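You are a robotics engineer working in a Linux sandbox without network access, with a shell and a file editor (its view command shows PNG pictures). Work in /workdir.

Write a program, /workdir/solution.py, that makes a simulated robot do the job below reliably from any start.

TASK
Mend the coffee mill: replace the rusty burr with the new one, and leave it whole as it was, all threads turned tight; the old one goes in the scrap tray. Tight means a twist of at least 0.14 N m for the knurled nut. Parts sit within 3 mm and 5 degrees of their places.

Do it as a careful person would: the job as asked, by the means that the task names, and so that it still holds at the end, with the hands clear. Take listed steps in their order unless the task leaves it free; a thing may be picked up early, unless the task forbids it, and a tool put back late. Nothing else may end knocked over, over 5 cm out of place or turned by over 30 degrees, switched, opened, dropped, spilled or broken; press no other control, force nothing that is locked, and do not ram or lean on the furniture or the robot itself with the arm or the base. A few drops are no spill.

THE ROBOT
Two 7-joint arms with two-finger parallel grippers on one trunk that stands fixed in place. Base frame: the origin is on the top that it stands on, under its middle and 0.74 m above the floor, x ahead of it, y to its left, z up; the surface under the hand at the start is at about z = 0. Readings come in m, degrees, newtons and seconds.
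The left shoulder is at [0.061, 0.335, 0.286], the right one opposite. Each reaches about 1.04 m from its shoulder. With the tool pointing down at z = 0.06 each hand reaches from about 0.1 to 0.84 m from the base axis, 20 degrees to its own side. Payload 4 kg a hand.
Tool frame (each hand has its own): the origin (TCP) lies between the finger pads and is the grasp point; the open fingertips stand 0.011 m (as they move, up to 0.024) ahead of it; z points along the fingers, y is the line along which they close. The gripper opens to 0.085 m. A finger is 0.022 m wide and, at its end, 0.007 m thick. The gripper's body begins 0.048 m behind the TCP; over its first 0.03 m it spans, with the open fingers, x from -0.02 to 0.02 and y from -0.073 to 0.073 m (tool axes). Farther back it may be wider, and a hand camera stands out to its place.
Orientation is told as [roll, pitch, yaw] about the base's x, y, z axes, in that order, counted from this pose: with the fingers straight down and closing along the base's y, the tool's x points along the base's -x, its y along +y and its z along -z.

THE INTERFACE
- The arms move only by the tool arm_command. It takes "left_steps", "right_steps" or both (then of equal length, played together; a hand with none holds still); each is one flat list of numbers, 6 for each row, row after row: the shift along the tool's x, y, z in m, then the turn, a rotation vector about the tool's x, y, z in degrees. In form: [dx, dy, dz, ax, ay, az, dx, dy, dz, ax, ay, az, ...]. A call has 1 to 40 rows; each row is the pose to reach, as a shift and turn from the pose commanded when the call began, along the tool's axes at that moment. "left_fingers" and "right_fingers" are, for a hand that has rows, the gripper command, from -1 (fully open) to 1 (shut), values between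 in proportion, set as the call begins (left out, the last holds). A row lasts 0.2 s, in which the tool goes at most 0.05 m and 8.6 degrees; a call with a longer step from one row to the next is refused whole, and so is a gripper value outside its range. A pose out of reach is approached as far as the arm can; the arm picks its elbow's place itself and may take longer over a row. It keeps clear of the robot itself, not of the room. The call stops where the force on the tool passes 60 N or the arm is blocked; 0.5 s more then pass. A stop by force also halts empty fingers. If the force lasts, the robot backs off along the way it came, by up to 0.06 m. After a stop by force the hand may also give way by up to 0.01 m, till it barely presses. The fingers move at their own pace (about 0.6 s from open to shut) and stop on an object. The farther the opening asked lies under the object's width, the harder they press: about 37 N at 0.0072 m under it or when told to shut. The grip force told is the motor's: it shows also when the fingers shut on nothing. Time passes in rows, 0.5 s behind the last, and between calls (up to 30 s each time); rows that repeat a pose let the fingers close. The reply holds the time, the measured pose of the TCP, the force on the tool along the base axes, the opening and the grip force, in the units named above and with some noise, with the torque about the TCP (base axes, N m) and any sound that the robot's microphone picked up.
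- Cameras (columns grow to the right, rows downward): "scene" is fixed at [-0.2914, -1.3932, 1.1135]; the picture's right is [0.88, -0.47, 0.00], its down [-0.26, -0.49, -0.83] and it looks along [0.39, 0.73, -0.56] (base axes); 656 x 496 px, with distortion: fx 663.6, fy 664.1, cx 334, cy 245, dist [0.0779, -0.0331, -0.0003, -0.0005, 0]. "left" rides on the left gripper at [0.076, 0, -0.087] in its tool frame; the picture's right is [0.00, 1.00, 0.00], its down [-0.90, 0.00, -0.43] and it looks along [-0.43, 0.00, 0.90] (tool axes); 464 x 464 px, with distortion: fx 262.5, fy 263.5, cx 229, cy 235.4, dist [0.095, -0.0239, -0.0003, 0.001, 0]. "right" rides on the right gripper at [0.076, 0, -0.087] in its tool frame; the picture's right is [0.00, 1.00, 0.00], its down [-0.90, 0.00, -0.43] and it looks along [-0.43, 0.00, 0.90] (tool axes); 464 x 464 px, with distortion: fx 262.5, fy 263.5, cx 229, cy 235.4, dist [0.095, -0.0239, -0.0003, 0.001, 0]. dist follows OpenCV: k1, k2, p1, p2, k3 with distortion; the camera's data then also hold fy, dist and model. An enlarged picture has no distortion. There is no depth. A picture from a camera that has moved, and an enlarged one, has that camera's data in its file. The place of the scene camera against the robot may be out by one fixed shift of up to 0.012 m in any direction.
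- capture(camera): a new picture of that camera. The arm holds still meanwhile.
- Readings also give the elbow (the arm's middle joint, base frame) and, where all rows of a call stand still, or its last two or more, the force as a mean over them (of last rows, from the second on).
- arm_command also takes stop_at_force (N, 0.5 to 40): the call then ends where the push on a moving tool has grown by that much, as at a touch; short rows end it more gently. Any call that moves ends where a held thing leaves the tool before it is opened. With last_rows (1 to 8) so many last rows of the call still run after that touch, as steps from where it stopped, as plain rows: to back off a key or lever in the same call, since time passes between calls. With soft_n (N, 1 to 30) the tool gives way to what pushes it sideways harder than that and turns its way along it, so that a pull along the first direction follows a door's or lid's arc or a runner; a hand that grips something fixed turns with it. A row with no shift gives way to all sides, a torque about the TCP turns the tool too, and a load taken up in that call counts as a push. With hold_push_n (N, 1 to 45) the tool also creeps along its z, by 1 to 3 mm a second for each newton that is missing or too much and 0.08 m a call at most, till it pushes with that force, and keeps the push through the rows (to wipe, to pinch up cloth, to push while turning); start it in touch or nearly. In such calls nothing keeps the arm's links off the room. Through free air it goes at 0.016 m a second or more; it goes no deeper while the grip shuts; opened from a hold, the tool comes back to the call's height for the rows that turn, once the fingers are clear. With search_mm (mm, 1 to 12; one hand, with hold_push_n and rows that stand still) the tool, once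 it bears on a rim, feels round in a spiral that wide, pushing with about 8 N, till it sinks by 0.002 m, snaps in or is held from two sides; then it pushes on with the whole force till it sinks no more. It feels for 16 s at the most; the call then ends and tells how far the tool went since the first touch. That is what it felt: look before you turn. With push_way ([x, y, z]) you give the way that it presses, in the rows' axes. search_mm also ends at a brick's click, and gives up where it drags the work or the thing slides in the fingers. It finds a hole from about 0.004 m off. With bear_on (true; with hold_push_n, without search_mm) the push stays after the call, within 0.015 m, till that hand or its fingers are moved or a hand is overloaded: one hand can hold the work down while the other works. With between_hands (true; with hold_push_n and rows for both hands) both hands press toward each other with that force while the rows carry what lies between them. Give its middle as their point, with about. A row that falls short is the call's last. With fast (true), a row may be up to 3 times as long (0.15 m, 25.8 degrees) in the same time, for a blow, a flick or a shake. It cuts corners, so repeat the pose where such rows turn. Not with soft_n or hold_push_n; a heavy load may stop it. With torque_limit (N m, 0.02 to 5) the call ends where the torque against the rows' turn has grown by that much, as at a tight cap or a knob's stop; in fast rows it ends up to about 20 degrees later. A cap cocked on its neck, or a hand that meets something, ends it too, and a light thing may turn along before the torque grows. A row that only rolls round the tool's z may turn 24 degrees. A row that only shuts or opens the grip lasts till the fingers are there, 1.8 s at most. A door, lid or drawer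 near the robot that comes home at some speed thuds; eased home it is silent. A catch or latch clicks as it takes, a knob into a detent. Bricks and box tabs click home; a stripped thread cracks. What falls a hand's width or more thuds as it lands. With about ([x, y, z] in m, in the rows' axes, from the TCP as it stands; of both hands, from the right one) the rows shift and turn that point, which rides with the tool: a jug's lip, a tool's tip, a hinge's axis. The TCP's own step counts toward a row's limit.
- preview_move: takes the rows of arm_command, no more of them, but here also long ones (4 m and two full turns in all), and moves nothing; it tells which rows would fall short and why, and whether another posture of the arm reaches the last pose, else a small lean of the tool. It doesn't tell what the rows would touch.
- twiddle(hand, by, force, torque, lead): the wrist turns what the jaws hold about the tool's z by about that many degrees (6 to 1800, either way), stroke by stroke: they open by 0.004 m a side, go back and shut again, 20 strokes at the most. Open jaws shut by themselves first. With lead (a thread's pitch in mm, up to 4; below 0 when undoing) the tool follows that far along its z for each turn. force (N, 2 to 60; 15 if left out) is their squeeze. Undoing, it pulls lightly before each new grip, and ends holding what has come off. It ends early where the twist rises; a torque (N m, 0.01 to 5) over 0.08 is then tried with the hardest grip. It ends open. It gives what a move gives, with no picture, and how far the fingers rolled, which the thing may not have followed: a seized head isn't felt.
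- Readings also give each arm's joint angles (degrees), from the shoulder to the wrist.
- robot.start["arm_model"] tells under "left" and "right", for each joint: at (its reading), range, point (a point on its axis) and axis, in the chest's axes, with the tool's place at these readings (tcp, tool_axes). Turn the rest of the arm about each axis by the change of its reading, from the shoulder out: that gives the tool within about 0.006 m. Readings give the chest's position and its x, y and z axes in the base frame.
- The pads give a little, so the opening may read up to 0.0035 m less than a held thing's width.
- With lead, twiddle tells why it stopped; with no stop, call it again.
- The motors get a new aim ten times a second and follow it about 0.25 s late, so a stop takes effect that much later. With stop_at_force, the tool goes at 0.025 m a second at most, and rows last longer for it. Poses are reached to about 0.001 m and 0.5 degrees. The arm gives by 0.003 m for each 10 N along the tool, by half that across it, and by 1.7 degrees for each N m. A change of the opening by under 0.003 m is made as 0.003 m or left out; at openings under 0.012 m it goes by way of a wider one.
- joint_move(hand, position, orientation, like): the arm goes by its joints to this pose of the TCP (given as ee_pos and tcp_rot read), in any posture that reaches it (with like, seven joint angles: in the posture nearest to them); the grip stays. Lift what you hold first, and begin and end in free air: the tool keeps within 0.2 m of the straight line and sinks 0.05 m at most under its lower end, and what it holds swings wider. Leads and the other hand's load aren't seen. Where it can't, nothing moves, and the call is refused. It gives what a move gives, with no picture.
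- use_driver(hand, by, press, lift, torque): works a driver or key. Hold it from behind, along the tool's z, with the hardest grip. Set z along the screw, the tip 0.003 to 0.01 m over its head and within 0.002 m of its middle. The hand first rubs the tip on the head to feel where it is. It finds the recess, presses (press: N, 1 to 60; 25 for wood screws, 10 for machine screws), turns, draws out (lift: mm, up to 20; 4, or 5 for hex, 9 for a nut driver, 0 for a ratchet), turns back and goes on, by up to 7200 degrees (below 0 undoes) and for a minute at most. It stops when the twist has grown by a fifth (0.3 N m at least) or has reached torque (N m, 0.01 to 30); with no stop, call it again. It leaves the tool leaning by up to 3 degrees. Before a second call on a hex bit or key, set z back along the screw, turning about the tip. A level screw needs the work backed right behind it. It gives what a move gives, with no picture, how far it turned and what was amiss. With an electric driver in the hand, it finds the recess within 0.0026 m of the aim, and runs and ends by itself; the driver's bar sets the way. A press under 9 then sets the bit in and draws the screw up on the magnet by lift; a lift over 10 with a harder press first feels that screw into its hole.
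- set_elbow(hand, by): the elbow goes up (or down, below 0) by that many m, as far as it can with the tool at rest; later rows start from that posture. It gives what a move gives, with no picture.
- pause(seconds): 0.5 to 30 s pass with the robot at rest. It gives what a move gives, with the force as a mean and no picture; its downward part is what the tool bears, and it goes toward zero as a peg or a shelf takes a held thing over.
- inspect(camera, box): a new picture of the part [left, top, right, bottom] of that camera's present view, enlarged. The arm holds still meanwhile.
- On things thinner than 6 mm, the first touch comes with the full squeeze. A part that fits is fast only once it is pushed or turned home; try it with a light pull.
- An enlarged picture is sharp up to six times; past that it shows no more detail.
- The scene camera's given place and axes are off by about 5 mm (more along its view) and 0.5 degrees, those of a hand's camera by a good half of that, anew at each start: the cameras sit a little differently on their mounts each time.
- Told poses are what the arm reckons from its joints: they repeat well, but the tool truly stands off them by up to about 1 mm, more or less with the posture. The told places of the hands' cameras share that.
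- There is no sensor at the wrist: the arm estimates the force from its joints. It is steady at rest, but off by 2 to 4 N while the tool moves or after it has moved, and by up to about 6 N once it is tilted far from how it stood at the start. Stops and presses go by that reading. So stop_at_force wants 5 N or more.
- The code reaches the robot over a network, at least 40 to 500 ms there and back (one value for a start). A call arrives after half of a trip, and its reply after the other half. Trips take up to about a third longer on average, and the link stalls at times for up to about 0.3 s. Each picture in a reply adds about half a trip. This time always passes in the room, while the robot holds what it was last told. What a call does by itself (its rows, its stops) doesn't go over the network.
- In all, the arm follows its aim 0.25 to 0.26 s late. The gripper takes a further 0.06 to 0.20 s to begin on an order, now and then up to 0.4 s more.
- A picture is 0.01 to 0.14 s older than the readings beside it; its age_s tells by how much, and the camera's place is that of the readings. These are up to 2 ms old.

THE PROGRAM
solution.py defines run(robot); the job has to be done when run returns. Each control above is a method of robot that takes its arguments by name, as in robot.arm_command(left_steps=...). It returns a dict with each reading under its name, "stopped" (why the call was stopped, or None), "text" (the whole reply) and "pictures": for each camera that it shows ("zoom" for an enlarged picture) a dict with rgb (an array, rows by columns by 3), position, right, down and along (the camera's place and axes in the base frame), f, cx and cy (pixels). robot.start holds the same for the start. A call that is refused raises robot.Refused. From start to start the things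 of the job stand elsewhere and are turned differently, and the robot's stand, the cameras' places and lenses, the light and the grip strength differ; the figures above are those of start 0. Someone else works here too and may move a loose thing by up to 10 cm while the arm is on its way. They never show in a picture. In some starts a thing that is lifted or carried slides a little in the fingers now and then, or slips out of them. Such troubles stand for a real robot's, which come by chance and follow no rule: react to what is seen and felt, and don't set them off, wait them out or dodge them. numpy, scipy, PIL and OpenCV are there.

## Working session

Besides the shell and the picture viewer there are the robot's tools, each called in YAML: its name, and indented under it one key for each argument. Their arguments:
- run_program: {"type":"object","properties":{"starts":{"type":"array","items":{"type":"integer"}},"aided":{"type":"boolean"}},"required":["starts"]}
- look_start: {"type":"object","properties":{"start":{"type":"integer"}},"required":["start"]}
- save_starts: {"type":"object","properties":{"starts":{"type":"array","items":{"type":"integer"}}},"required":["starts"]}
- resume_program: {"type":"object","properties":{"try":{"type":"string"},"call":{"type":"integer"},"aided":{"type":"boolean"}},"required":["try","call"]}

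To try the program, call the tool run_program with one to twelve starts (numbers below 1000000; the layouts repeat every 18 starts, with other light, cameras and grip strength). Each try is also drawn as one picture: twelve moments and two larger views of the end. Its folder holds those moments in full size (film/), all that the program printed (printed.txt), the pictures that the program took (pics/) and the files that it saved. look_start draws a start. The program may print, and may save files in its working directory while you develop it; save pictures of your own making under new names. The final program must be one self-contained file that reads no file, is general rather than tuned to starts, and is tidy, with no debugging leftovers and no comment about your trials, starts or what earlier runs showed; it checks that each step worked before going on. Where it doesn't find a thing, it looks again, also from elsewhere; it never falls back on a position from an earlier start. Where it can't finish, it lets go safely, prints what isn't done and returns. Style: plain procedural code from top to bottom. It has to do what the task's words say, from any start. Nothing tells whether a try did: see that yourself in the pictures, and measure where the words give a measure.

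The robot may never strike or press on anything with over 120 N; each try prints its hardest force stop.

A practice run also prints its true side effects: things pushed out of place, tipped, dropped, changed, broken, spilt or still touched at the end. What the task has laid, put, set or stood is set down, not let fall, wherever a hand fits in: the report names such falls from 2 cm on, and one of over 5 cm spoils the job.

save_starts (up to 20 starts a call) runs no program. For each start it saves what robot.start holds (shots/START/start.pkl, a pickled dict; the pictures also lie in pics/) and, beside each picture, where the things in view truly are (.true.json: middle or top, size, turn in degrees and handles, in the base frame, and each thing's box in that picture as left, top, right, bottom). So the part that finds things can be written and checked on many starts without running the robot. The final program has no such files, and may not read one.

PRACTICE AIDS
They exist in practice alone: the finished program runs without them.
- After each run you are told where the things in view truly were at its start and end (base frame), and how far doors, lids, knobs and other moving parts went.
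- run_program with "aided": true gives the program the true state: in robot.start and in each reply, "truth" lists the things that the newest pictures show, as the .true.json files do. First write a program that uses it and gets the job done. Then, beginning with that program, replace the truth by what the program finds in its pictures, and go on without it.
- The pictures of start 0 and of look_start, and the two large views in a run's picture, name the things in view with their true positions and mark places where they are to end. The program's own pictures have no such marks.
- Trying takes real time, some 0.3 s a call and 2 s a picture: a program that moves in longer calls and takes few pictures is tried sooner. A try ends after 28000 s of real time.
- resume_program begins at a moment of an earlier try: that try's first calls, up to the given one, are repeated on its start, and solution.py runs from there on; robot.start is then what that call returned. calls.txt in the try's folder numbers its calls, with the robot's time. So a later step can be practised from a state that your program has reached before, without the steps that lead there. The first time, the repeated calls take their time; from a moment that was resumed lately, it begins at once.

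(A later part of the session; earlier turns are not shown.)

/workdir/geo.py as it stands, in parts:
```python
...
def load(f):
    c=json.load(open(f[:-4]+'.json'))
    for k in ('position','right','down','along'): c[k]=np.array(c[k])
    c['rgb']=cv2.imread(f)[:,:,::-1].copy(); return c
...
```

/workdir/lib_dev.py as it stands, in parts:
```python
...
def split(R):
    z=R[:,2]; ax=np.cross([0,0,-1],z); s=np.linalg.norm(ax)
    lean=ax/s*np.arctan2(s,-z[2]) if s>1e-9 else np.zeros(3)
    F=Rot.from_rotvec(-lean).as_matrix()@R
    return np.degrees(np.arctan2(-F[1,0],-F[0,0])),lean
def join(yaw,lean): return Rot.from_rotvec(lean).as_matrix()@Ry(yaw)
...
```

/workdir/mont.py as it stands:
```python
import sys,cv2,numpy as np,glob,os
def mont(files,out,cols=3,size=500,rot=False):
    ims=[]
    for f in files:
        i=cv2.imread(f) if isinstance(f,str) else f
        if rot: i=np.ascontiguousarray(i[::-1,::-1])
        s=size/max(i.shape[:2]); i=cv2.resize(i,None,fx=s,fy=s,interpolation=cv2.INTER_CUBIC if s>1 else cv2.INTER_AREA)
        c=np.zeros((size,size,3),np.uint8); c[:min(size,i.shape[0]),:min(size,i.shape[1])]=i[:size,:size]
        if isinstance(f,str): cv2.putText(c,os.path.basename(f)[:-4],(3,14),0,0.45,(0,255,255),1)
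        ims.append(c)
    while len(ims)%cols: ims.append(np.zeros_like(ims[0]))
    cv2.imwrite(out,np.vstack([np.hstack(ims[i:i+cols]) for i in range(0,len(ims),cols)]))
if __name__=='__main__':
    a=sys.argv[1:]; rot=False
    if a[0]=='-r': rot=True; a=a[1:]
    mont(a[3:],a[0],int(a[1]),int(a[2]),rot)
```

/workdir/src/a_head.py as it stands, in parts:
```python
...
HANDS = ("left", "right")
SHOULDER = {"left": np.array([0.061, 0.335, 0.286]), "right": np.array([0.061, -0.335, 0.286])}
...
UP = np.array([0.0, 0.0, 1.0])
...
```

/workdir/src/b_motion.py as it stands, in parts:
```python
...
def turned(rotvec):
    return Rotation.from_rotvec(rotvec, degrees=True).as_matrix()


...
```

run_program:
  starts: [0,1,2,3,4,6,7,9,10,11,13,14]
  aided: true

```text
start 0: the program ran to its end; ended at 74 s after 37 calls; force stops 0; side effects: none; picture: runs/019_start0/film.png
truly, at the start (base frame, m): coffee mill middle [0.306, -0.002, 0.103], turned -112.0 degrees; grounds drawer middle [0.289, 0.004, 0.044], turned -112.0 degrees; new burr middle [0.2, 0.155, 0.041], turned -74.0 degrees; copper hopper middle [0.306, -0.002, 0.144], turned -112.0 degrees; mill crank middle [0.29, -0.043, 0.201], turned -112.0 degrees; knurled nut middle [0.306, -0.002, 0.205], turned -112.0 degrees; rusty burr middle [0.306, -0.002, 0.154], turned -112.0 degrees; leaflet middle [0.537, -0.244, 0.133], turned -85.0 degrees; stoneware weight middle [0.345, 0.253, 0.013], turned -90.0 degrees; screw lid middle [0.255, 0.325, 0.022], turned -90.0 degrees
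truly, at the end (base frame, m): coffee mill middle [0.306, -0.002, 0.103], turned -112.0 degrees; new burr middle [0.2, 0.155, 0.041], turned -74.0 degrees; copper hopper middle [0.306, -0.002, 0.144], turned -112.0 degrees; handmill scrap top [0.79, -0.13, 0.004], turned -10.0 degrees; scrap tray middle [0.79, -0.13, 0.014], turned -10.0 degrees; leaflet middle [0.537, -0.244, 0.133], turned -85.0 degrees; orange t-shirt middle [0.757, 0.231, 0.036], its own corners (two of the hem, then the upper outer ends) [[0.836, 0.236, 0.005], [0.764, 0.228, 0.005], [0.708, 0.329, 0.005], [0.812, 0.154, 0.005]], the middle of its top edge [0.672, 0.254, 0.009], 20% lying open

start 1: the program ran to its end; ended at 89 s after 37 calls; force stops 0; side effects: none; picture: runs/019_start1/film.png
truly, at the start (base frame, m): coffee mill middle [0.311, 0.001, 0.103], turned -82.0 degrees; grounds drawer middle [0.293, -0.001, 0.044], turned -82.0 degrees; new burr middle [0.24, 0.166, 0.041], turned 53.0 degrees; copper hopper middle [0.311, 0.001, 0.144], turned -82.0 degrees; mill crank middle [0.317, -0.042, 0.201], turned -82.0 degrees; knurled nut middle [0.311, 0.001, 0.205], turned -82.0 degrees; rusty burr middle [0.311, 0.001, 0.154], turned -82.0 degrees; leaflet middle [0.564, -0.208, 0.133], turned -100.0 degrees; stoneware weight middle [0.345, 0.253, 0.013], turned -90.0 degrees; screw lid middle [0.255, 0.325, 0.022], turned -90.0 degrees; press grid middle [0.36, 0.34, 0.016], turned -90.0 degrees
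truly, at the end (base frame, m): coffee mill middle [0.311, 0.001, 0.103], turned -82.0 degrees; grounds drawer middle [0.293, -0.001, 0.044], turned -82.0 degrees; new burr middle [0.24, 0.166, 0.041], turned 53.0 degrees; copper hopper middle [0.311, 0.001, 0.144], turned -82.0 degrees; mill crank middle [0.317, -0.042, 0.201], turned -82.0 degrees; knurled nut middle [0.311, 0.001, 0.205], turned -82.0 degrees; rusty burr middle [0.311, 0.001, 0.154], turned -82.0 degrees; handmill scrap top [0.79, -0.13, 0.004], turned -10.0 degrees; scrap tray middle [0.79, -0.13, 0.014], turned -10.0 degrees; leaflet middle [0.564, -0.208, 0.133], turned -100.0 degrees; orange t-shirt middle [0.757, 0.231, 0.036], its own corners (two of the hem, then the upper outer ends) [[0.836, 0.235, 0.005], [0.764, 0.227, 0.005], [0.708, 0.329, 0.005], [0.812, 0.154, 0.005]], the middle of its top edge [0.673, 0.254, 0.009], 20% lying open

start 2: the program ran to its end; ended at 74 s after 37 calls; force stops 0; side effects: none; picture: runs/019_start2/film.png
truly, at the start (base frame, m): coffee mill middle [0.145, 0.098, 0.103], turned -79.0 degrees; grounds drawer middle [0.127, 0.095, 0.044], turned -79.0 degrees; new burr middle [0.312, 0.032, 0.041], turned 2.0 degrees; copper hopper middle [0.145, 0.098, 0.144], turned -79.0 degrees; mill crank middle [0.154, 0.055, 0.201], turned -79.0 degrees; knurled nut middle [0.145, 0.098, 0.205], turned -79.0 degrees; rusty burr middle [0.145, 0.098, 0.154], turned -79.0 degrees; leaflet middle [0.491, -0.152, 0.133], turned -96.0 degrees; stoneware weight middle [0.345, 0.353, 0.013], turned -90.0 degrees; screw lid middle [0.255, 0.425, 0.022], turned -90.0 degrees; press grid middle [0.36, 0.44, 0.016], turned -90.0 degrees
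truly, at the end (base frame, m): coffee mill middle [0.145, 0.098, 0.103], turned -79.0 degrees; grounds drawer middle [0.127, 0.095, 0.044], turned -79.0 degrees; new burr middle [0.312, 0.032, 0.041], turned 2.0 degrees; copper hopper middle [0.145, 0.098, 0.144], turned -79.0 degrees; mill crank middle [0.154, 0.055, 0.201], turned -79.0 degrees; knurled nut middle [0.145, 0.098, 0.205], turned -79.0 degrees; rusty burr middle [0.145, 0.098, 0.154], turned -79.0 degrees; handmill scrap top [0.79, -0.03, 0.004], turned -10.0 degrees; scrap tray middle [0.79, -0.03, 0.014], turned -10.0 degrees; leaflet middle [0.491, -0.152, 0.133], turned -96.0 degrees; orange t-shirt middle [0.757, 0.331, 0.036], its own corners (two of the hem, then the upper outer ends) [[0.836, 0.335, 0.005], [0.764, 0.327, 0.005], [0.708, 0.429, 0.005], [0.812, 0.254, 0.005]], the middle of its top edge [0.673, 0.354, 0.009], 20% lying open

start 3: the program ran to its end; ended at 79 s after 37 calls; force stops 0; side effects: none; picture: runs/019_start3/film.png
truly, at the start (base frame, m): coffee mill middle [0.272, -0.058, 0.103], turned -58.0 degrees; grounds drawer middle [0.257, -0.068, 0.044], turned -58.0 degrees; new burr middle [0.18, 0.166, 0.041], turned 15.0 degrees; copper hopper middle [0.272, -0.058, 0.144], turned -58.0 degrees; mill crank middle [0.296, -0.095, 0.201], turned -58.0 degrees; knurled nut middle [0.272, -0.058, 0.205], turned -58.0 degrees; rusty burr middle [0.272, -0.058, 0.154], turned -58.0 degrees; leaflet middle [0.529, -0.084, 0.133], turned -94.0 degrees
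truly, at the end (base frame, m): coffee mill middle [0.272, -0.058, 0.103], turned -58.0 degrees; new burr middle [0.18, 0.166, 0.041], turned 15.0 degrees; copper hopper middle [0.272, -0.058, 0.144], turned -58.0 degrees; mill crank middle [0.296, -0.095, 0.201], turned -58.0 degrees; knurled nut middle [0.272, -0.058, 0.205], turned -58.0 degrees; rusty burr middle [0.272, -0.058, 0.154], turned -58.0 degrees; handmill scrap top [0.79, -0.03, 0.004], turned -10.0 degrees; scrap tray middle [0.79, -0.03, 0.014], turned -10.0 degrees; leaflet middle [0.529, -0.084, 0.133], turned -94.0 degrees; orange t-shirt middle [0.757, 0.331, 0.036], its own corners (two of the hem, then the upper outer ends) [[0.836, 0.336, 0.005], [0.764, 0.328, 0.005], [0.707, 0.429, 0.005], [0.812, 0.254, 0.005]], the middle of its top edge [0.672, 0.354, 0.009], 20% lying open

start 4: the program ran to its end; ended at 75 s after 37 calls; force stops 0; side effects: none; picture: runs/019_start4/film.png
truly, at the start (base frame, m): coffee mill middle [0.161, 0.084, 0.103], turned -123.0 degrees; grounds drawer middle [0.146, 0.094, 0.044], turned -123.0 degrees; new burr middle [0.299, -0.022, 0.041], turned -102.0 degrees; copper hopper middle [0.161, 0.084, 0.144], turned -123.0 degrees; mill crank middle [0.138, 0.047, 0.201], turned -123.0 degrees; knurled nut middle [0.161, 0.084, 0.205], turned -123.0 degrees; rusty burr middle [0.161, 0.084, 0.154], turned -123.0 degrees; handmill scrap top [0.79, -0.03, 0.004], turned -10.0 degrees; leaflet middle [0.471, -0.127, 0.133], turned -90.0 degrees; stoneware weight middle [0.345, 0.353, 0.013], turned -90.0 degrees; screw lid middle [0.255, 0.425, 0.022], turned -90.0 degrees
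truly, at the end (base frame, m): coffee mill middle [0.161, 0.084, 0.103], turned -123.0 degrees; grounds drawer middle [0.146, 0.094, 0.044], turned -123.0 degrees; new burr middle [0.299, -0.022, 0.041], turned -102.0 degrees; copper hopper middle [0.161, 0.084, 0.144], turned -123.0 degrees; mill crank middle [0.138, 0.047, 0.201], turned -123.0 degrees; knurled nut middle [0.161, 0.084, 0.205], turned -123.0 degrees; rusty burr middle [0.161, 0.084, 0.154], turned -123.0 degrees; handmill scrap top [0.79, -0.03, 0.004], turned -10.0 degrees; scrap tray middle [0.79, -0.03, 0.014], turned -10.0 degrees; leaflet middle [0.471, -0.127, 0.133], turned -90.0 degrees; orange t-shirt middle [0.757, 0.331, 0.036], its own corners (two of the hem, then the upper outer ends) [[0.836, 0.336, 0.005], [0.764, 0.328, 0.005], [0.707, 0.429, 0.005], [0.812, 0.254, 0.005]], the middle of its top edge [0.672, 0.354, 0.009], 20% lying open

start 6: the program ran to its end; ended at 78 s after 37 calls; force stops 0; side effects: none; picture: runs/019_start6/film.png
truly, at the start (base frame, m): coffee mill middle [0.202, -0.056, 0.103], turned -93.0 degrees; grounds drawer middle [0.184, -0.055, 0.044], turned -93.0 degrees; new burr middle [0.196, 0.175, 0.041], turned 7.0 degrees; copper hopper middle [0.202, -0.056, 0.144], turned -93.0 degrees; mill crank middle [0.199, -0.1, 0.201], turned -93.0 degrees; knurled nut middle [0.202, -0.056, 0.205], turned -93.0 degrees; rusty burr middle [0.202, -0.056, 0.154], turned -93.0 degrees; handmill scrap top [0.79, -0.03, 0.004], turned -10.0 degrees; leaflet middle [0.566, -0.067, 0.133], turned -97.0 degrees
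truly, at the end (base frame, m): coffee mill middle [0.202, -0.056, 0.103], turned -93.0 degrees; grounds drawer middle [0.184, -0.055, 0.044], turned -93.0 degrees; new burr middle [0.196, 0.175, 0.041], turned 7.0 degrees; copper hopper middle [0.202, -0.056, 0.144], turned -93.0 degrees; handmill scrap top [0.79, -0.03, 0.004], turned -10.0 degrees; scrap tray middle [0.79, -0.03, 0.014], turned -10.0 degrees; leaflet middle [0.566, -0.067, 0.133], turned -97.0 degrees; orange t-shirt middle [0.757, 0.331, 0.036], its own corners (two of the hem, then the upper outer ends) [[0.836, 0.335, 0.005], [0.764, 0.327, 0.005], [0.708, 0.429, 0.005], [0.812, 0.254, 0.005]], the middle of its top edge [0.673, 0.354, 0.009], 20% lying open

start 7: the program ran to its end; ended at 72 s after 37 calls; force stops 0; side effects: none; picture: runs/019_start7/film.png
truly, at the start (base frame, m): coffee mill middle [0.631, 0.507, 0.103], turned 107.0 degrees; grounds drawer middle [0.648, 0.512, 0.044], turned 107.0 degrees; new burr middle [0.842, 0.411, 0.041], turned 134.0 degrees; copper hopper middle [0.631, 0.507, 0.144], turned 107.0 degrees; mill crank middle [0.618, 0.548, 0.201], turned 107.0 degrees; knurled nut middle [0.631, 0.507, 0.205], turned 107.0 degrees; rusty burr middle [0.631, 0.507, 0.154], turned 107.0 degrees; handmill scrap top [0.269, 0.099, 0.004], turned -145.0 degrees; leaflet middle [0.349, 0.402, 0.133], turned 134.0 degrees; scrap tray middle [0.269, 0.099, 0.014], turned -145.0 degrees; orange t-shirt middle [0.547, -0.132, 0.036], its own corners (two of the hem, then the upper outer ends) [[0.494, -0.192, 0.005], [0.54, -0.135, 0.005], [0.652, -0.167, 0.005], [0.454, -0.117, 0.005]], the middle of its top edge [0.623, -0.089,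 0.009], 20% lying open; enamel basin middle [0.552, -0.141, 0.04], turned -45.0 degrees
truly, at the end (base frame, m): coffee mill middle [0.631, 0.507, 0.103], turned 107.0 degrees; grounds drawer middle [0.648, 0.512, 0.044], turned 107.0 degrees; new burr middle [0.842, 0.411, 0.041], turned 134.0 degrees; copper hopper middle [0.631, 0.507, 0.144], turned 107.0 degrees; mill crank middle [0.618, 0.548, 0.201], turned 107.0 degrees; knurled nut middle [0.631, 0.507, 0.205], turned 107.0 degrees; rusty burr middle [0.631, 0.507, 0.154], turned 107.0 degrees; handmill scrap top [0.269, 0.099, 0.004], turned -145.0 degrees; scrap tray middle [0.269, 0.099, 0.014], turned -145.0 degrees; leaflet middle [0.349, 0.402, 0.133], turned 134.0 degrees; orange t-shirt middle [0.547, -0.132, 0.036], its own corners (two of the hem, then the upper outer ends) [[0.494, -0.192, 0.005], [0.54, -0.135, 0.005], [0.652, -0.167, 0.005], [0.454, -0.117, 0.005]], the middle of its top edge [0.623, -0.089, 0.009], 20% lying open

start 9: the program ran to its end; ended at 74 s after 37 calls; force stops 0; side effects: none; picture: runs/019_start9/film.png
truly, at the start (base frame, m): coffee mill middle [0.231, -0.046, 0.103], turned -133.0 degrees; grounds drawer middle [0.218, -0.034, 0.044], turned -133.0 degrees; new burr middle [0.128, 0.125, 0.041], turned -48.0 degrees; copper hopper middle [0.231, -0.046, 0.144], turned -133.0 degrees; mill crank middle [0.201, -0.078, 0.201], turned -133.0 degrees; knurled nut middle [0.231, -0.046, 0.205], turned -133.0 degrees; rusty burr middle [0.231, -0.046, 0.154], turned -133.0 degrees; leaflet middle [0.508, -0.171, 0.133], turned -89.0 degrees; stoneware weight middle [0.295, 0.303, 0.013], turned -90.0 degrees
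truly, at the end (base frame, m): coffee mill middle [0.231, -0.046, 0.103], turned -133.0 degrees; grounds drawer middle [0.218, -0.034, 0.044], turned -133.0 degrees; new burr middle [0.128, 0.125, 0.041], turned -48.0 degrees; copper hopper middle [0.231, -0.046, 0.144], turned -133.0 degrees; mill crank middle [0.201, -0.078, 0.201], turned -133.0 degrees; knurled nut middle [0.231, -0.046, 0.205], turned -133.0 degrees; rusty burr middle [0.231, -0.046, 0.154], turned -133.0 degrees; handmill scrap top [0.74, -0.08, 0.004], turned -10.0 degrees; scrap tray middle [0.74, -0.08, 0.014], turned -10.0 degrees; leaflet middle [0.508, -0.171, 0.133], turned -89.0 degrees; orange t-shirt middle [0.707, 0.281, 0.036], its own corners (two of the hem, then the upper outer ends) [[0.786, 0.286, 0.005], [0.714, 0.278, 0.005], [0.657, 0.379, 0.005], [0.762, 0.204, 0.005]], the middle of its top edge [0.622, 0.304, 0.009], 20% lying open

start 10: the program ran to its end; ended at 77 s after 38 calls; force stops 0; side effects: none; picture: runs/019_start10/film.png
truly, at the start (base frame, m): coffee mill middle [0.243, -0.079, 0.103], turned -32.0 degrees; grounds drawer middle [0.234, -0.095, 0.044], turned -32.0 degrees; copper hopper middle [0.243, -0.079, 0.144], turned -32.0 degrees; mill crank middle [0.281, -0.103, 0.201], turned -32.0 degrees; knurled nut middle [0.243, -0.079, 0.205], turned -32.0 degrees; rusty burr middle [0.244, -0.079, 0.154], turned -32.0 degrees; handmill scrap top [0.79, -0.13, 0.004], turned -10.0 degrees; leaflet middle [0.579, -0.168, 0.133], turned -95.0 degrees; stoneware weight middle [0.345, 0.253, 0.013], turned -90.0 degrees; press grid middle [0.36, 0.34, 0.016], turned -90.0 degrees; screw lid middle [0.255, 0.325, 0.022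], turned -90.0 degrees
truly, at the end (base frame, m): coffee mill middle [0.243, -0.079, 0.103], turned -32.0 degrees; new burr middle [0.22, 0.124, 0.041], turned -139.0 degrees; copper hopper middle [0.243, -0.079, 0.144], turned -32.0 degrees; mill crank middle [0.281, -0.103, 0.201], turned -32.0 degrees; knurled nut middle [0.243, -0.079, 0.205], turned -32.0 degrees; rusty burr middle [0.244, -0.079, 0.154], turned -32.0 degrees; handmill scrap top [0.79, -0.13, 0.004], turned -10.0 degrees; scrap tray middle [0.79, -0.13, 0.014], turned -10.0 degrees; leaflet middle [0.579, -0.168, 0.133], turned -95.0 degrees; orange t-shirt middle [0.757, 0.231, 0.036], its own corners (two of the hem, then the upper outer ends) [[0.836, 0.236, 0.005], [0.764, 0.228, 0.005], [0.708, 0.329, 0.005], [0.812, 0.154, 0.005]], the middle of its top edge [0.672, 0.254, 0.009], 20% lying open

start 11: the program ran to its end; ended at 70 s after 38 calls; force stops 0; side effects: none; picture: runs/019_start11/film.png
truly, at the start (base frame, m): coffee mill middle [0.643, 0.433, 0.103], turned 144.0 degrees; grounds drawer middle [0.654, 0.447, 0.044], turned 144.0 degrees; new burr middle [0.812, 0.235, 0.041], turned -164.0 degrees; copper hopper middle [0.643, 0.433, 0.144], turned 144.0 degrees; mill crank middle [0.608, 0.459, 0.201], turned 144.0 degrees; knurled nut middle [0.643, 0.433, 0.205], turned 144.0 degrees; rusty burr middle [0.643, 0.433, 0.154], turned 144.0 degrees; handmill scrap top [0.233, 0.064, 0.004], turned -145.0 degrees; leaflet middle [0.32, 0.353, 0.133], turned 140.0 degrees; scrap tray middle [0.233, 0.064, 0.014], turned -145.0 degrees; orange t-shirt middle [0.512, -0.168, 0.036], its own corners (two of the hem, then the upper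 outer ends) [[0.459, -0.227, 0.005], [0.505, -0.171, 0.005], [0.616, -0.203, 0.005], [0.419, -0.153, 0.005]], the middle of its top edge [0.588, -0.125, 0.009], 20% lying open; enamel basin middle [0.516, -0.177, 0.04], turned -45.0 degrees
truly, at the end (base frame, m): coffee mill middle [0.643, 0.433, 0.103], turned 144.0 degrees; grounds drawer middle [0.654, 0.447, 0.044], turned 144.0 degrees; new burr middle [0.812, 0.235, 0.041], turned -164.0 degrees; copper hopper middle [0.643, 0.433, 0.144], turned 144.0 degrees; mill crank middle [0.608, 0.459, 0.201], turned 144.0 degrees; knurled nut middle [0.643, 0.433, 0.205], turned 144.0 degrees; rusty burr middle [0.643, 0.433, 0.154], turned 144.0 degrees; handmill scrap top [0.233, 0.064, 0.004], turned -145.0 degrees; scrap tray middle [0.233, 0.064, 0.014], turned -145.0 degrees; leaflet middle [0.32, 0.353, 0.133], turned 140.0 degrees; orange t-shirt middle [0.512, -0.168, 0.036], its own corners (two of the hem, then the upper outer ends) [[0.459, -0.227, 0.005], [0.505, -0.171, 0.005], [0.616, -0.203, 0.005], [0.419, -0.153, 0.005]], the middle of its top edge [0.588, -0.125, 0.009], 20% lying open

start 13: the program ran to its end; ended at 70 s after 37 calls; force stops 0; side effects: none; picture: runs/019_start13/film.png
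truly, at the start (base frame, m): coffee mill middle [0.228, -0.067, 0.103], turned -92.0 degrees; grounds drawer middle [0.21, -0.066, 0.044], turned -92.0 degrees; new burr middle [0.281, 0.076, 0.041], turned 91.0 degrees; copper hopper middle [0.228, -0.067, 0.144], turned -92.0 degrees; mill crank middle [0.226, -0.111, 0.201], turned -92.0 degrees; knurled nut middle [0.228, -0.067, 0.205], turned -92.0 degrees; rusty burr middle [0.228, -0.067, 0.154], turned -92.0 degrees; handmill scrap top [0.79, -0.13, 0.004], turned -10.0 degrees; leaflet middle [0.47, -0.254, 0.133], turned -82.0 degrees
truly, at the end (base frame, m): coffee mill middle [0.228, -0.067, 0.103], turned -92.0 degrees; grounds drawer middle [0.21, -0.066, 0.044], turned -92.0 degrees; new burr middle [0.281, 0.076, 0.041], turned 91.0 degrees; copper hopper middle [0.228, -0.067, 0.144], turned -92.0 degrees; mill crank middle [0.226, -0.111, 0.201], turned -92.0 degrees; knurled nut middle [0.228, -0.067, 0.205], turned -92.0 degrees; rusty burr middle [0.228, -0.067, 0.154], turned -92.0 degrees; handmill scrap top [0.79, -0.13, 0.004], turned -10.0 degrees; scrap tray middle [0.79, -0.13, 0.014], turned -10.0 degrees; leaflet middle [0.47, -0.254, 0.133], turned -82.0 degrees; orange t-shirt middle [0.757, 0.231, 0.036], its own corners (two of the hem, then the upper outer ends) [[0.836, 0.236, 0.005], [0.764, 0.228, 0.005], [0.708, 0.329, 0.005], [0.812, 0.154, 0.005]], the middle of its top edge [0.672, 0.254, 0.009], 20% lying open

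start 14: the program ran to its end; ended at 72 s after 38 calls; force stops 0; side effects: none; picture: runs/019_start14/film.png
truly, at the start (base frame, m): coffee mill middle [0.428, 0.258, 0.103], turned -141.0 degrees; grounds drawer middle [0.416, 0.272, 0.044], turned -141.0 degrees; new burr middle [0.623, 0.195, 0.041], turned -164.0 degrees; copper hopper middle [0.428, 0.258, 0.144], turned -141.0 degrees; mill crank middle [0.393, 0.231, 0.201], turned -141.0 degrees; knurled nut middle [0.428, 0.258, 0.205], turned -141.0 degrees; rusty burr middle [0.428, 0.258, 0.154], turned -141.0 degrees; leaflet middle [0.304, -0.142, 0.133], turned 179.0 degrees
truly, at the end (base frame, m): coffee mill middle [0.428, 0.258, 0.103], turned -141.0 degrees; grounds drawer middle [0.416, 0.272, 0.044], turned -141.0 degrees; new burr middle [0.623, 0.195, 0.041], turned -164.0 degrees; copper hopper middle [0.428, 0.258, 0.144], turned -141.0 degrees; mill crank middle [0.393, 0.231, 0.201], turned -141.0 degrees; knurled nut middle [0.428, 0.258, 0.205], turned -141.0 degrees; rusty burr middle [0.428, 0.258, 0.154], turned -141.0 degrees; handmill scrap top [0.32, -0.34, 0.004], turned -100.0 degrees; scrap tray middle [0.32, -0.34, 0.014], turned -100.0 degrees; leaflet middle [0.304, -0.142, 0.133], turned 179.0 degrees; orange t-shirt middle [0.681, -0.307, 0.036], its own corners (two of the hem, then the upper outer ends) [[0.685, -0.386, 0.005], [0.677, -0.314, 0.005], [0.779, -0.258, 0.005], [0.604, -0.362, 0.005]], the middle of its top edge [0.704, -0.223, 0.009], 20% lying open
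```

run_program:
  starts: [15,16,17]
  aided: true

```text
start 15: the program ran to its end; ended at 84 s after 37 calls; force stops 0; side effects: none; picture: runs/020_start15/film.png
truly, at the start (base frame, m): coffee mill middle [0.167, -0.009, 0.103], turned -126.0 degrees; grounds drawer middle [0.153, 0.001, 0.044], turned -126.0 degrees; new burr middle [0.324, 0.115, 0.041], turned -56.0 degrees; copper hopper middle [0.167, -0.009, 0.144], turned -126.0 degrees; mill crank middle [0.142, -0.045, 0.201], turned -126.0 degrees; knurled nut middle [0.167, -0.009, 0.205], turned -126.0 degrees; rusty burr middle [0.167, -0.009, 0.154], turned -126.0 degrees; handmill scrap top [0.79, -0.03, 0.004], turned -10.0 degrees; leaflet middle [0.44, -0.211, 0.133], turned -88.0 degrees
truly, at the end (base frame, m): coffee mill middle [0.167, -0.009, 0.103], turned -126.0 degrees; grounds drawer middle [0.153, 0.001, 0.044], turned -126.0 degrees; new burr middle [0.324, 0.115, 0.041], turned -56.0 degrees; copper hopper middle [0.167, -0.009, 0.144], turned -126.0 degrees; mill crank middle [0.142, -0.045, 0.201], turned -126.0 degrees; knurled nut middle [0.167, -0.009, 0.205], turned -126.0 degrees; rusty burr middle [0.167, -0.009, 0.154], turned -126.0 degrees; handmill scrap top [0.79, -0.03, 0.004], turned -10.0 degrees; scrap tray middle [0.79, -0.03, 0.014], turned -10.0 degrees; orange t-shirt middle [0.757, 0.331, 0.036], its own corners (two of the hem, then the upper outer ends) [[0.836, 0.335, 0.005], [0.764, 0.327, 0.005], [0.708, 0.429, 0.005], [0.812, 0.254, 0.005]], the middle of its top edge [0.673, 0.354, 0.009], 20% lying open

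start 16: the program ran to its end; ended at 76 s after 37 calls; force stops 0; side effects: none; picture: runs/020_start16/film.png
truly, at the start (base frame, m): coffee mill middle [0.136, -0.145, 0.103], turned -56.0 degrees; new burr middle [0.325, -0.099, 0.041], turned -65.0 degrees; copper hopper middle [0.136, -0.145, 0.144], turned -56.0 degrees; mill crank middle [0.161, -0.182, 0.201], turned -56.0 degrees; knurled nut middle [0.136, -0.145, 0.205], turned -56.0 degrees; rusty burr middle [0.136, -0.145, 0.154], turned -56.0 degrees; leaflet middle [0.537, -0.294, 0.133], turned -76.0 degrees
truly, at the end (base frame, m): coffee mill middle [0.136, -0.145, 0.103], turned -56.0 degrees; new burr middle [0.325, -0.099, 0.041], turned -65.0 degrees; copper hopper middle [0.136, -0.145, 0.144], turned -56.0 degrees; mill crank middle [0.161, -0.182, 0.201], turned -56.0 degrees; knurled nut middle [0.136, -0.145, 0.205], turned -56.0 degrees; rusty burr middle [0.136, -0.145, 0.154], turned -56.0 degrees; handmill scrap top [0.79, -0.23, 0.004], turned -10.0 degrees; scrap tray middle [0.79, -0.23, 0.014], turned -10.0 degrees; leaflet middle [0.537, -0.294, 0.133], turned -76.0 degrees; orange t-shirt middle [0.757, 0.131, 0.036], its own corners (two of the hem, then the upper outer ends) [[0.836, 0.135, 0.005], [0.764, 0.127, 0.005], [0.708, 0.229, 0.005], [0.812, 0.054, 0.005]], the middle of its top edge [0.673, 0.154, 0.009], 20% lying open

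start 17: the program ran to its end; ended at 80 s after 37 calls; force stops 0; side effects: none; picture: runs/020_start17/film.png
truly, at the start (base frame, m): coffee mill middle [0.2, 0.031, 0.103], turned -106.0 degrees; grounds drawer middle [0.183, 0.036, 0.044], turned -106.0 degrees; new burr middle [0.361, 0.103, 0.041], turned -166.0 degrees; copper hopper middle [0.2, 0.031, 0.144], turned -106.0 degrees; mill crank middle [0.188, -0.011, 0.201], turned -106.0 degrees; knurled nut middle [0.2, 0.031, 0.205], turned -106.0 degrees; rusty burr middle [0.2, 0.031, 0.154], turned -106.0 degrees; handmill scrap top [0.79, -0.03, 0.004], turned -10.0 degrees; leaflet middle [0.499, -0.175, 0.133], turned -90.0 degrees
truly, at the end (base frame, m): coffee mill middle [0.2, 0.031, 0.103], turned -106.0 degrees; grounds drawer middle [0.183, 0.036, 0.044], turned -106.0 degrees; new burr middle [0.361, 0.103, 0.041], turned -166.0 degrees; copper hopper middle [0.2, 0.031, 0.144], turned -106.0 degrees; mill crank middle [0.188, -0.011, 0.201], turned -106.0 degrees; knurled nut middle [0.2, 0.031, 0.205], turned -106.0 degrees; rusty burr middle [0.2, 0.031, 0.154], turned -106.0 degrees; handmill scrap top [0.79, -0.03, 0.004], turned -10.0 degrees; scrap tray middle [0.79, -0.03, 0.014], turned -10.0 degrees; leaflet middle [0.499, -0.175, 0.133], turned -90.0 degrees
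```

```bash
cd /workdir; for d in runs/019* runs/020*; do echo $d $(grep hand $d/trace.txt) $(cat $d/printed.txt); done
```

```text
runs/019_start0 hand right [ 0.306 -0.002 0.103] [0.2 0.155 0.041] [ 0.79 -0.13 0.004]
runs/019_start1 hand right [0.311 0.001 0.103] [0.24 0.166 0.041] [ 0.79 -0.13 0.004]
runs/019_start10 hand right [ 0.243 -0.079 0.103] [0.22 0.124 0.041] [ 0.79 -0.13 0.004]
runs/019_start11 hand left [0.643 0.433 0.103] [0.812 0.235 0.041] [0.233 0.064 0.004]
runs/019_start13 hand right [ 0.228 -0.067 0.103] [0.281 0.076 0.041] [ 0.79 -0.13 0.004]
runs/019_start14 hand left [0.428 0.258 0.103] [0.623 0.195 0.041] [ 0.32 -0.34 0.004]
runs/019_start2 hand right [0.145 0.098 0.103] [0.312 0.032 0.041] [ 0.79 -0.03 0.004]
runs/019_start3 hand right [ 0.272 -0.058 0.103] [0.18 0.166 0.041] [ 0.79 -0.03 0.004]
runs/019_start4 hand right [0.161 0.084 0.103] [ 0.299 -0.022 0.041] [ 0.79 -0.03 0.004]
runs/019_start6 hand right [ 0.202 -0.056 0.103] [0.196 0.175 0.041] [ 0.79 -0.03 0.004]
runs/019_start7 hand left [0.631 0.507 0.103] [0.842 0.411 0.041] [0.269 0.099 0.004]
runs/019_start9 hand right [ 0.231 -0.046 0.103] [0.128 0.125 0.041] [ 0.74 -0.08 0.004]
runs/020_start15 hand right [ 0.167 -0.009 0.103] [0.324 0.115 0.041] [ 0.79 -0.03 0.004]
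runs/020_start16 hand right [ 0.136 -0.145 0.103] [ 0.325 -0.099 0.041] [ 0.79 -0.23 0.004]
runs/020_start17 hand right [0.2 0.031 0.103] [0.361 0.103 0.041] [ 0.79 -0.03 0.004]
```

```bash
cd /workdir; cat > data.py <<'EOF'
import pickle,glob,numpy as np
def logs(pats=('018','019','020')):
    out={}
    for p in pats:
        for d in sorted(glob.glob(f'/workdir/runs/{p}_start*')):
            try: out[int(d.split('start')[1])]=pickle.load(open(d+'/log.pkl','rb'))
            except FileNotFoundError: pass
    return dict(sorted(out.items()))
def bgr(l): return l['pic']['rgb'][:,:,::-1].copy()
EOF
python3 - <<'EOF'
from data import *
import mont
L=logs()
ims=[]
for s in (0,3,5,8,11,14):
    ims+=[bgr(l) for l in L[s]['log'] if l['tag']=='millz'][:1]+[bgr(l) for l in L[s]['log'] if l['tag'] in('mill',)][1:2]+[bgr(l) for l in L[s]['log'] if l['tag']=='burrnz']
mont.mont(ims,'my/close_a.png',6,330)
print({k:(v if k!='rgb' else v.shape) for k,v in L[0]['log'][11]['pic'].items()})
print({k:(v if k!='rgb' else v.shape) for k,v in L[0]['log'][10]['pic'].items()})
EOF
```

```text
{'position': array([0.3258, 0.0239, 0.4175]), 'right': array([ 8.057e-01, -5.923e-01,  2.000e-04]), 'down': array([-0.5349, -0.7274,  0.43  ]), 'along': array([-0.2545, -0.3465, -0.9029]), 'f': 762.9, 'cx': 236.3, 'cy': 475.6, 'age_s': 0.049, 'rgb': (464, 464, 3)}
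{'position': array([0.3259, 0.0239, 0.4175]), 'right': array([ 8.056e-01, -5.924e-01,  1.000e-04]), 'down': array([-0.5349, -0.7272,  0.4303]), 'along': array([-0.2548, -0.3467, -0.9028]), 'f': 262.5, 'cx': 229.0, 'cy': 235.4, 'fy': 263.5, 'dist': array([ 0.095 , -0.0239, -0.0003,  0.001 ,  0.    ]), 'model': 'radial', 'age_s': 0.039, 'rgb': (464, 464, 3)}
```

View /workdir/my/close_a.png

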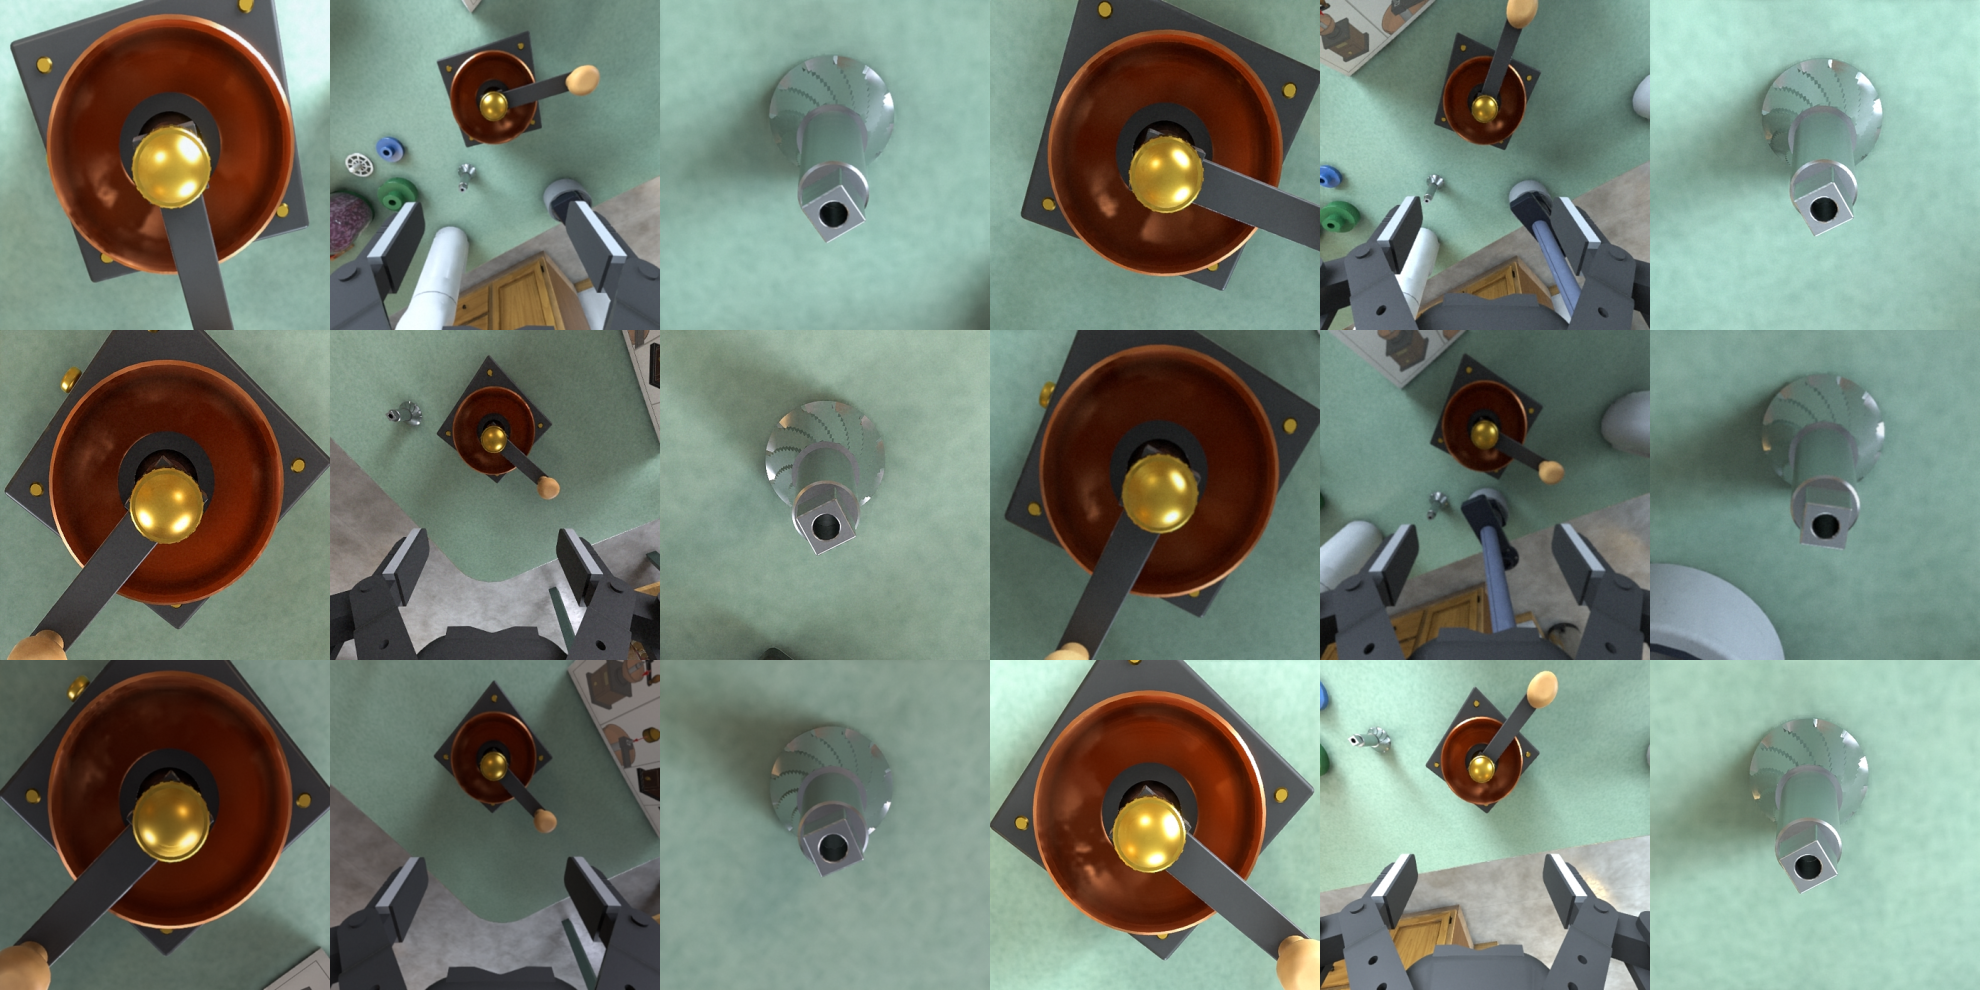

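```bash
cd /workdir; cat > src/c_vision.py <<'EOF'

# ---------------------------------------------------------------- pictures

def view_of(picture, hand, hand_pose, gap):
    """A picture with its camera's data, and the hand that it rode on."""
    rgb = np.asarray(picture["rgb"], np.float32)
    axes = np.array([picture["right"], picture["down"], picture["along"]], float).T
    return SimpleNamespace(
        rgb=rgb, position=np.array(picture["position"], float), axes=Rotation.from_matrix(axes).as_matrix(),
        focal=np.array([picture["f"], picture.get("fy", picture["f"])]), middle=np.array([picture["cx"], picture["cy"]]),
        bend=np.array(picture.get("dist", [0.0] * 5), float), hand=hand, hand_pose=hand_pose, gap=gap,
        mount=np.zeros(6))


def camera_pose(view):
    """The camera's place and axes, put right by what is known of its mount."""
    return view.position + view.axes @ view.mount[:3], view.axes @ turned(view.mount[3:])


def pixels(view, points):
    place, axes = camera_pose(view)
    local = (points - place) @ axes
    x, y = np.moveaxis(np.clip(local[..., :2] / np.maximum(local[..., 2:], 1e-3), -1.3, 1.3), -1, 0)
    k1, k2, p1, p2 = view.bend[:4]
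    square = x * x + y * y
    stretch = 1 + k1 * square + k2 * square ** 2
    bent = np.stack([x * stretch + 2 * p1 * x * y + p2 * (square + 2 * x * x),
                     y * stretch + 2 * p2 * x * y + p1 * (square + 2 * y * y)], -1)
    return bent * view.focal + view.middle


def sampled(image, spots):
    """The image at a 2-d array of pixel positions, zero outside of it."""
    return cv2.remap(image, np.ascontiguousarray(spots, np.float32), None, cv2.INTER_LINEAR)


def blurred(image, sigma):
    return cv2.GaussianBlur(image, (0, 0), sigma)


def level_grid(middle, reach, cell, z):
    """Points of a level square, indexed by x and then y."""
    steps = np.arange(-round(reach / cell), round(reach / cell) + 1) * cell
    x, y = np.meshgrid(middle[0] + steps, middle[1] + steps, indexing="ij")
    return np.stack([x, y, np.full_like(x, z)], -1)


def tints(view):
    """How green and how red each pixel is, whatever the brightness."""
    red, green, blue = np.moveaxis(np.log(blurred(view.rgb, 0.8) + 12), -1, 0)
    return green - (red + blue) / 2, red - green


def bare_table(view):
    """Mask of the pixels that show the table's smooth green top."""
    greenness = tints(view)[0]
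    smooth = np.log(blurred(view.rgb, 0.9) + 25)
    slope = np.hypot(*np.gradient(smooth, axis=(0, 1))).max(-1)
    likely = (greenness > 0.05) & (slope < 0.02)
    if likely.mean() < 0.02:
        return np.zeros(likely.shape, np.float32)
    usual = np.median(greenness[likely])
    mask = (greenness > 0.4 * usual) & (greenness < 1.75 * usual) & (slope < 0.022 + 2 * np.median(slope[likely]))
    return cv2.morphologyEx(mask.astype(np.float32), cv2.MORPH_OPEN, np.ones((7, 7)))

EOF
cat > dv.py <<'EOF'
import sys
src=''.join(open(f'/workdir/src/{n}.py').read() for n in ('a_head','b_motion','c_vision'))
import glob
for f in sorted(glob.glob('/workdir/src/[d-y]_*.py')): src+=open(f).read()
exec(compile(src,'sol','exec'))
from data import *
import mont
def V(l): return view_of(l['pic'],l['hand'],l['pose'],l['opening'])
EOF
python3 - <<'EOF'
from dv import *
L=logs(); ims=[]
for s in (1,5,7,9,12,14,16,17):
    for i in (0,3,4,5,6):
        v=V(L[s]['log'][i]); m=bare_table(v); im=v.rgb[:,:,::-1].copy(); im[m>0]=im[m>0]*[0.7,0.5,1]; ims.append(im.astype(np.uint8))
mont.mont(ims,'my/mask.png',8,248)
EOF
```

```text
(no output)
```

View /workdir/my/mask.png

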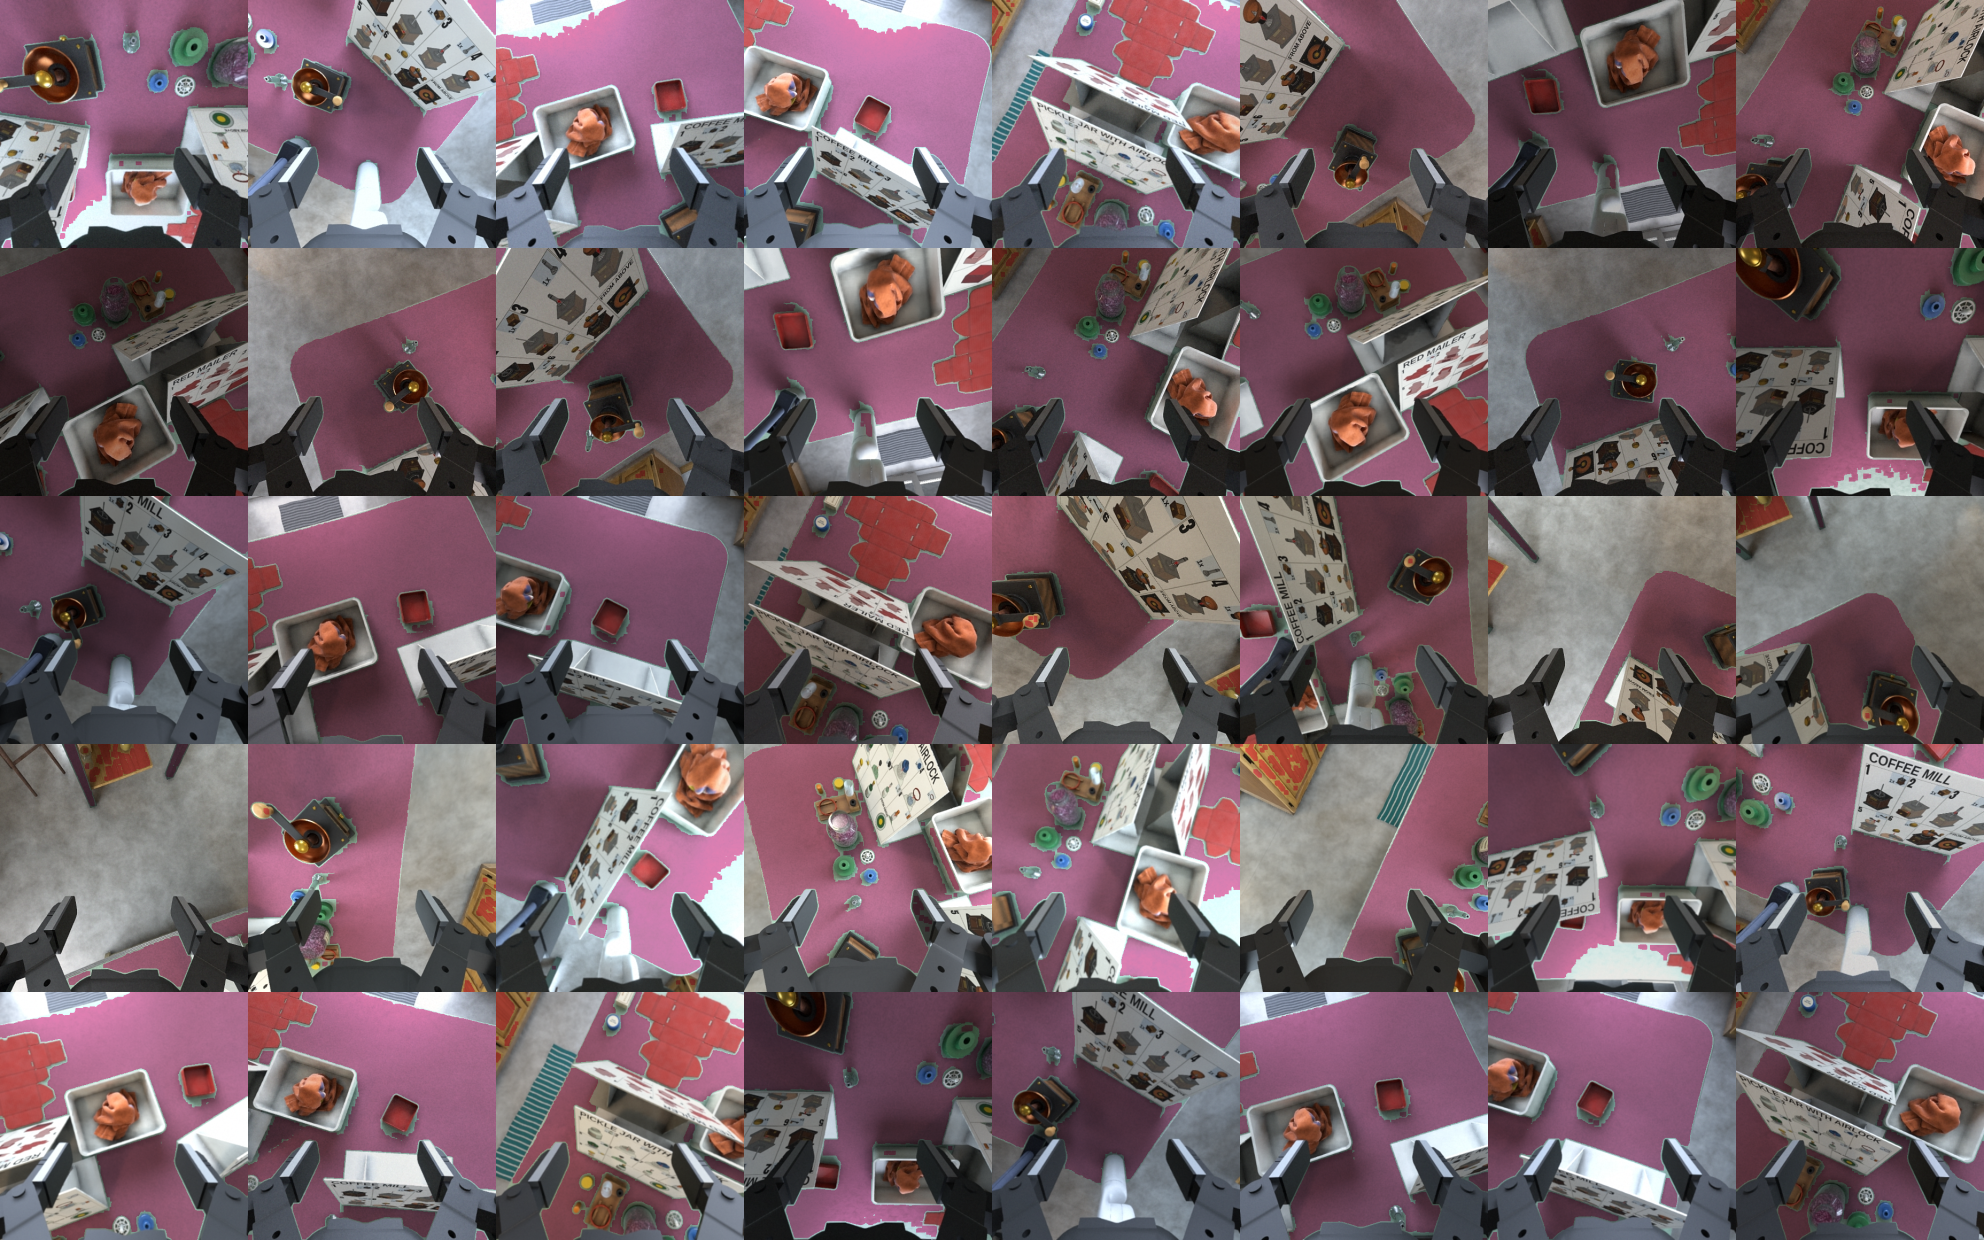

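```bash
cd /workdir; python3 - <<'EOF'
s=open('src/c_vision.py').read()
s=s.replace('''    return cv2.morphologyEx(mask.astype(np.float32), cv2.MORPH_OPEN, np.ones((7, 7)))
''','''    patches, count = ndimage.label(cv2.morphologyEx(mask.astype(np.uint8), cv2.MORPH_OPEN, np.ones((7, 7))))
    return ((np.bincount(patches.ravel()) > 500)[patches] & (patches > 0)).astype(np.float32)
''')
open('src/c_vision.py','w').write(s)
EOF
python3 - <<'EOF'
from dv import *
import time
L=logs(); ims=[]
for s in range(18):
    G=level_grid((0.4,0),0.9,0.01,0); Z=np.arange(0,0.33,0.02); solid=np.ones((len(Z),)+G.shape[:2],bool); t=time.time()
    for l in L[s]['log']:
        if l['tag'] not in('survey','mill','burr','tray'): continue
        v=V(l); m=bare_table(v)
        for k,z in enumerate(Z): solid[k]&=sampled(m,pixels(v,G+z*UP))<0.5
    H=(np.cumprod(solid,0).sum(0)*0.02)
    im=cv2.applyColorMap((H/0.34*255).astype(np.uint8),cv2.COLORMAP_JET); im[H==0]=255
    im=cv2.resize(im[20:-20,10:-10],None,fx=2,fy=2,interpolation=cv2.INTER_NEAREST)
    T=L[s]['T']
    def P(p): return (int((p[1]+0.8)*200),int((p[0]+0.3)*200))
    for n,c in (('coffee mill',(0,0,0)),('new burr',(255,0,255))): cv2.circle(im,P(T[n]['centre']),3,c,-1)
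    cv2.circle(im,P(T['handmill scrap']['top']),3,(0,0,0),1)
    for h in HANDS: cv2.circle(im,P(SHOULDER[h]),9,(0,255,0),1)
    cv2.putText(im,str(s),(3,20),0,0.7,(255,255,255),2); ims.append(im)
print(time.time()-t)
mont.mont(ims,'my/height.png',6,322)
EOF
```

```text
0.8779261112213135
```

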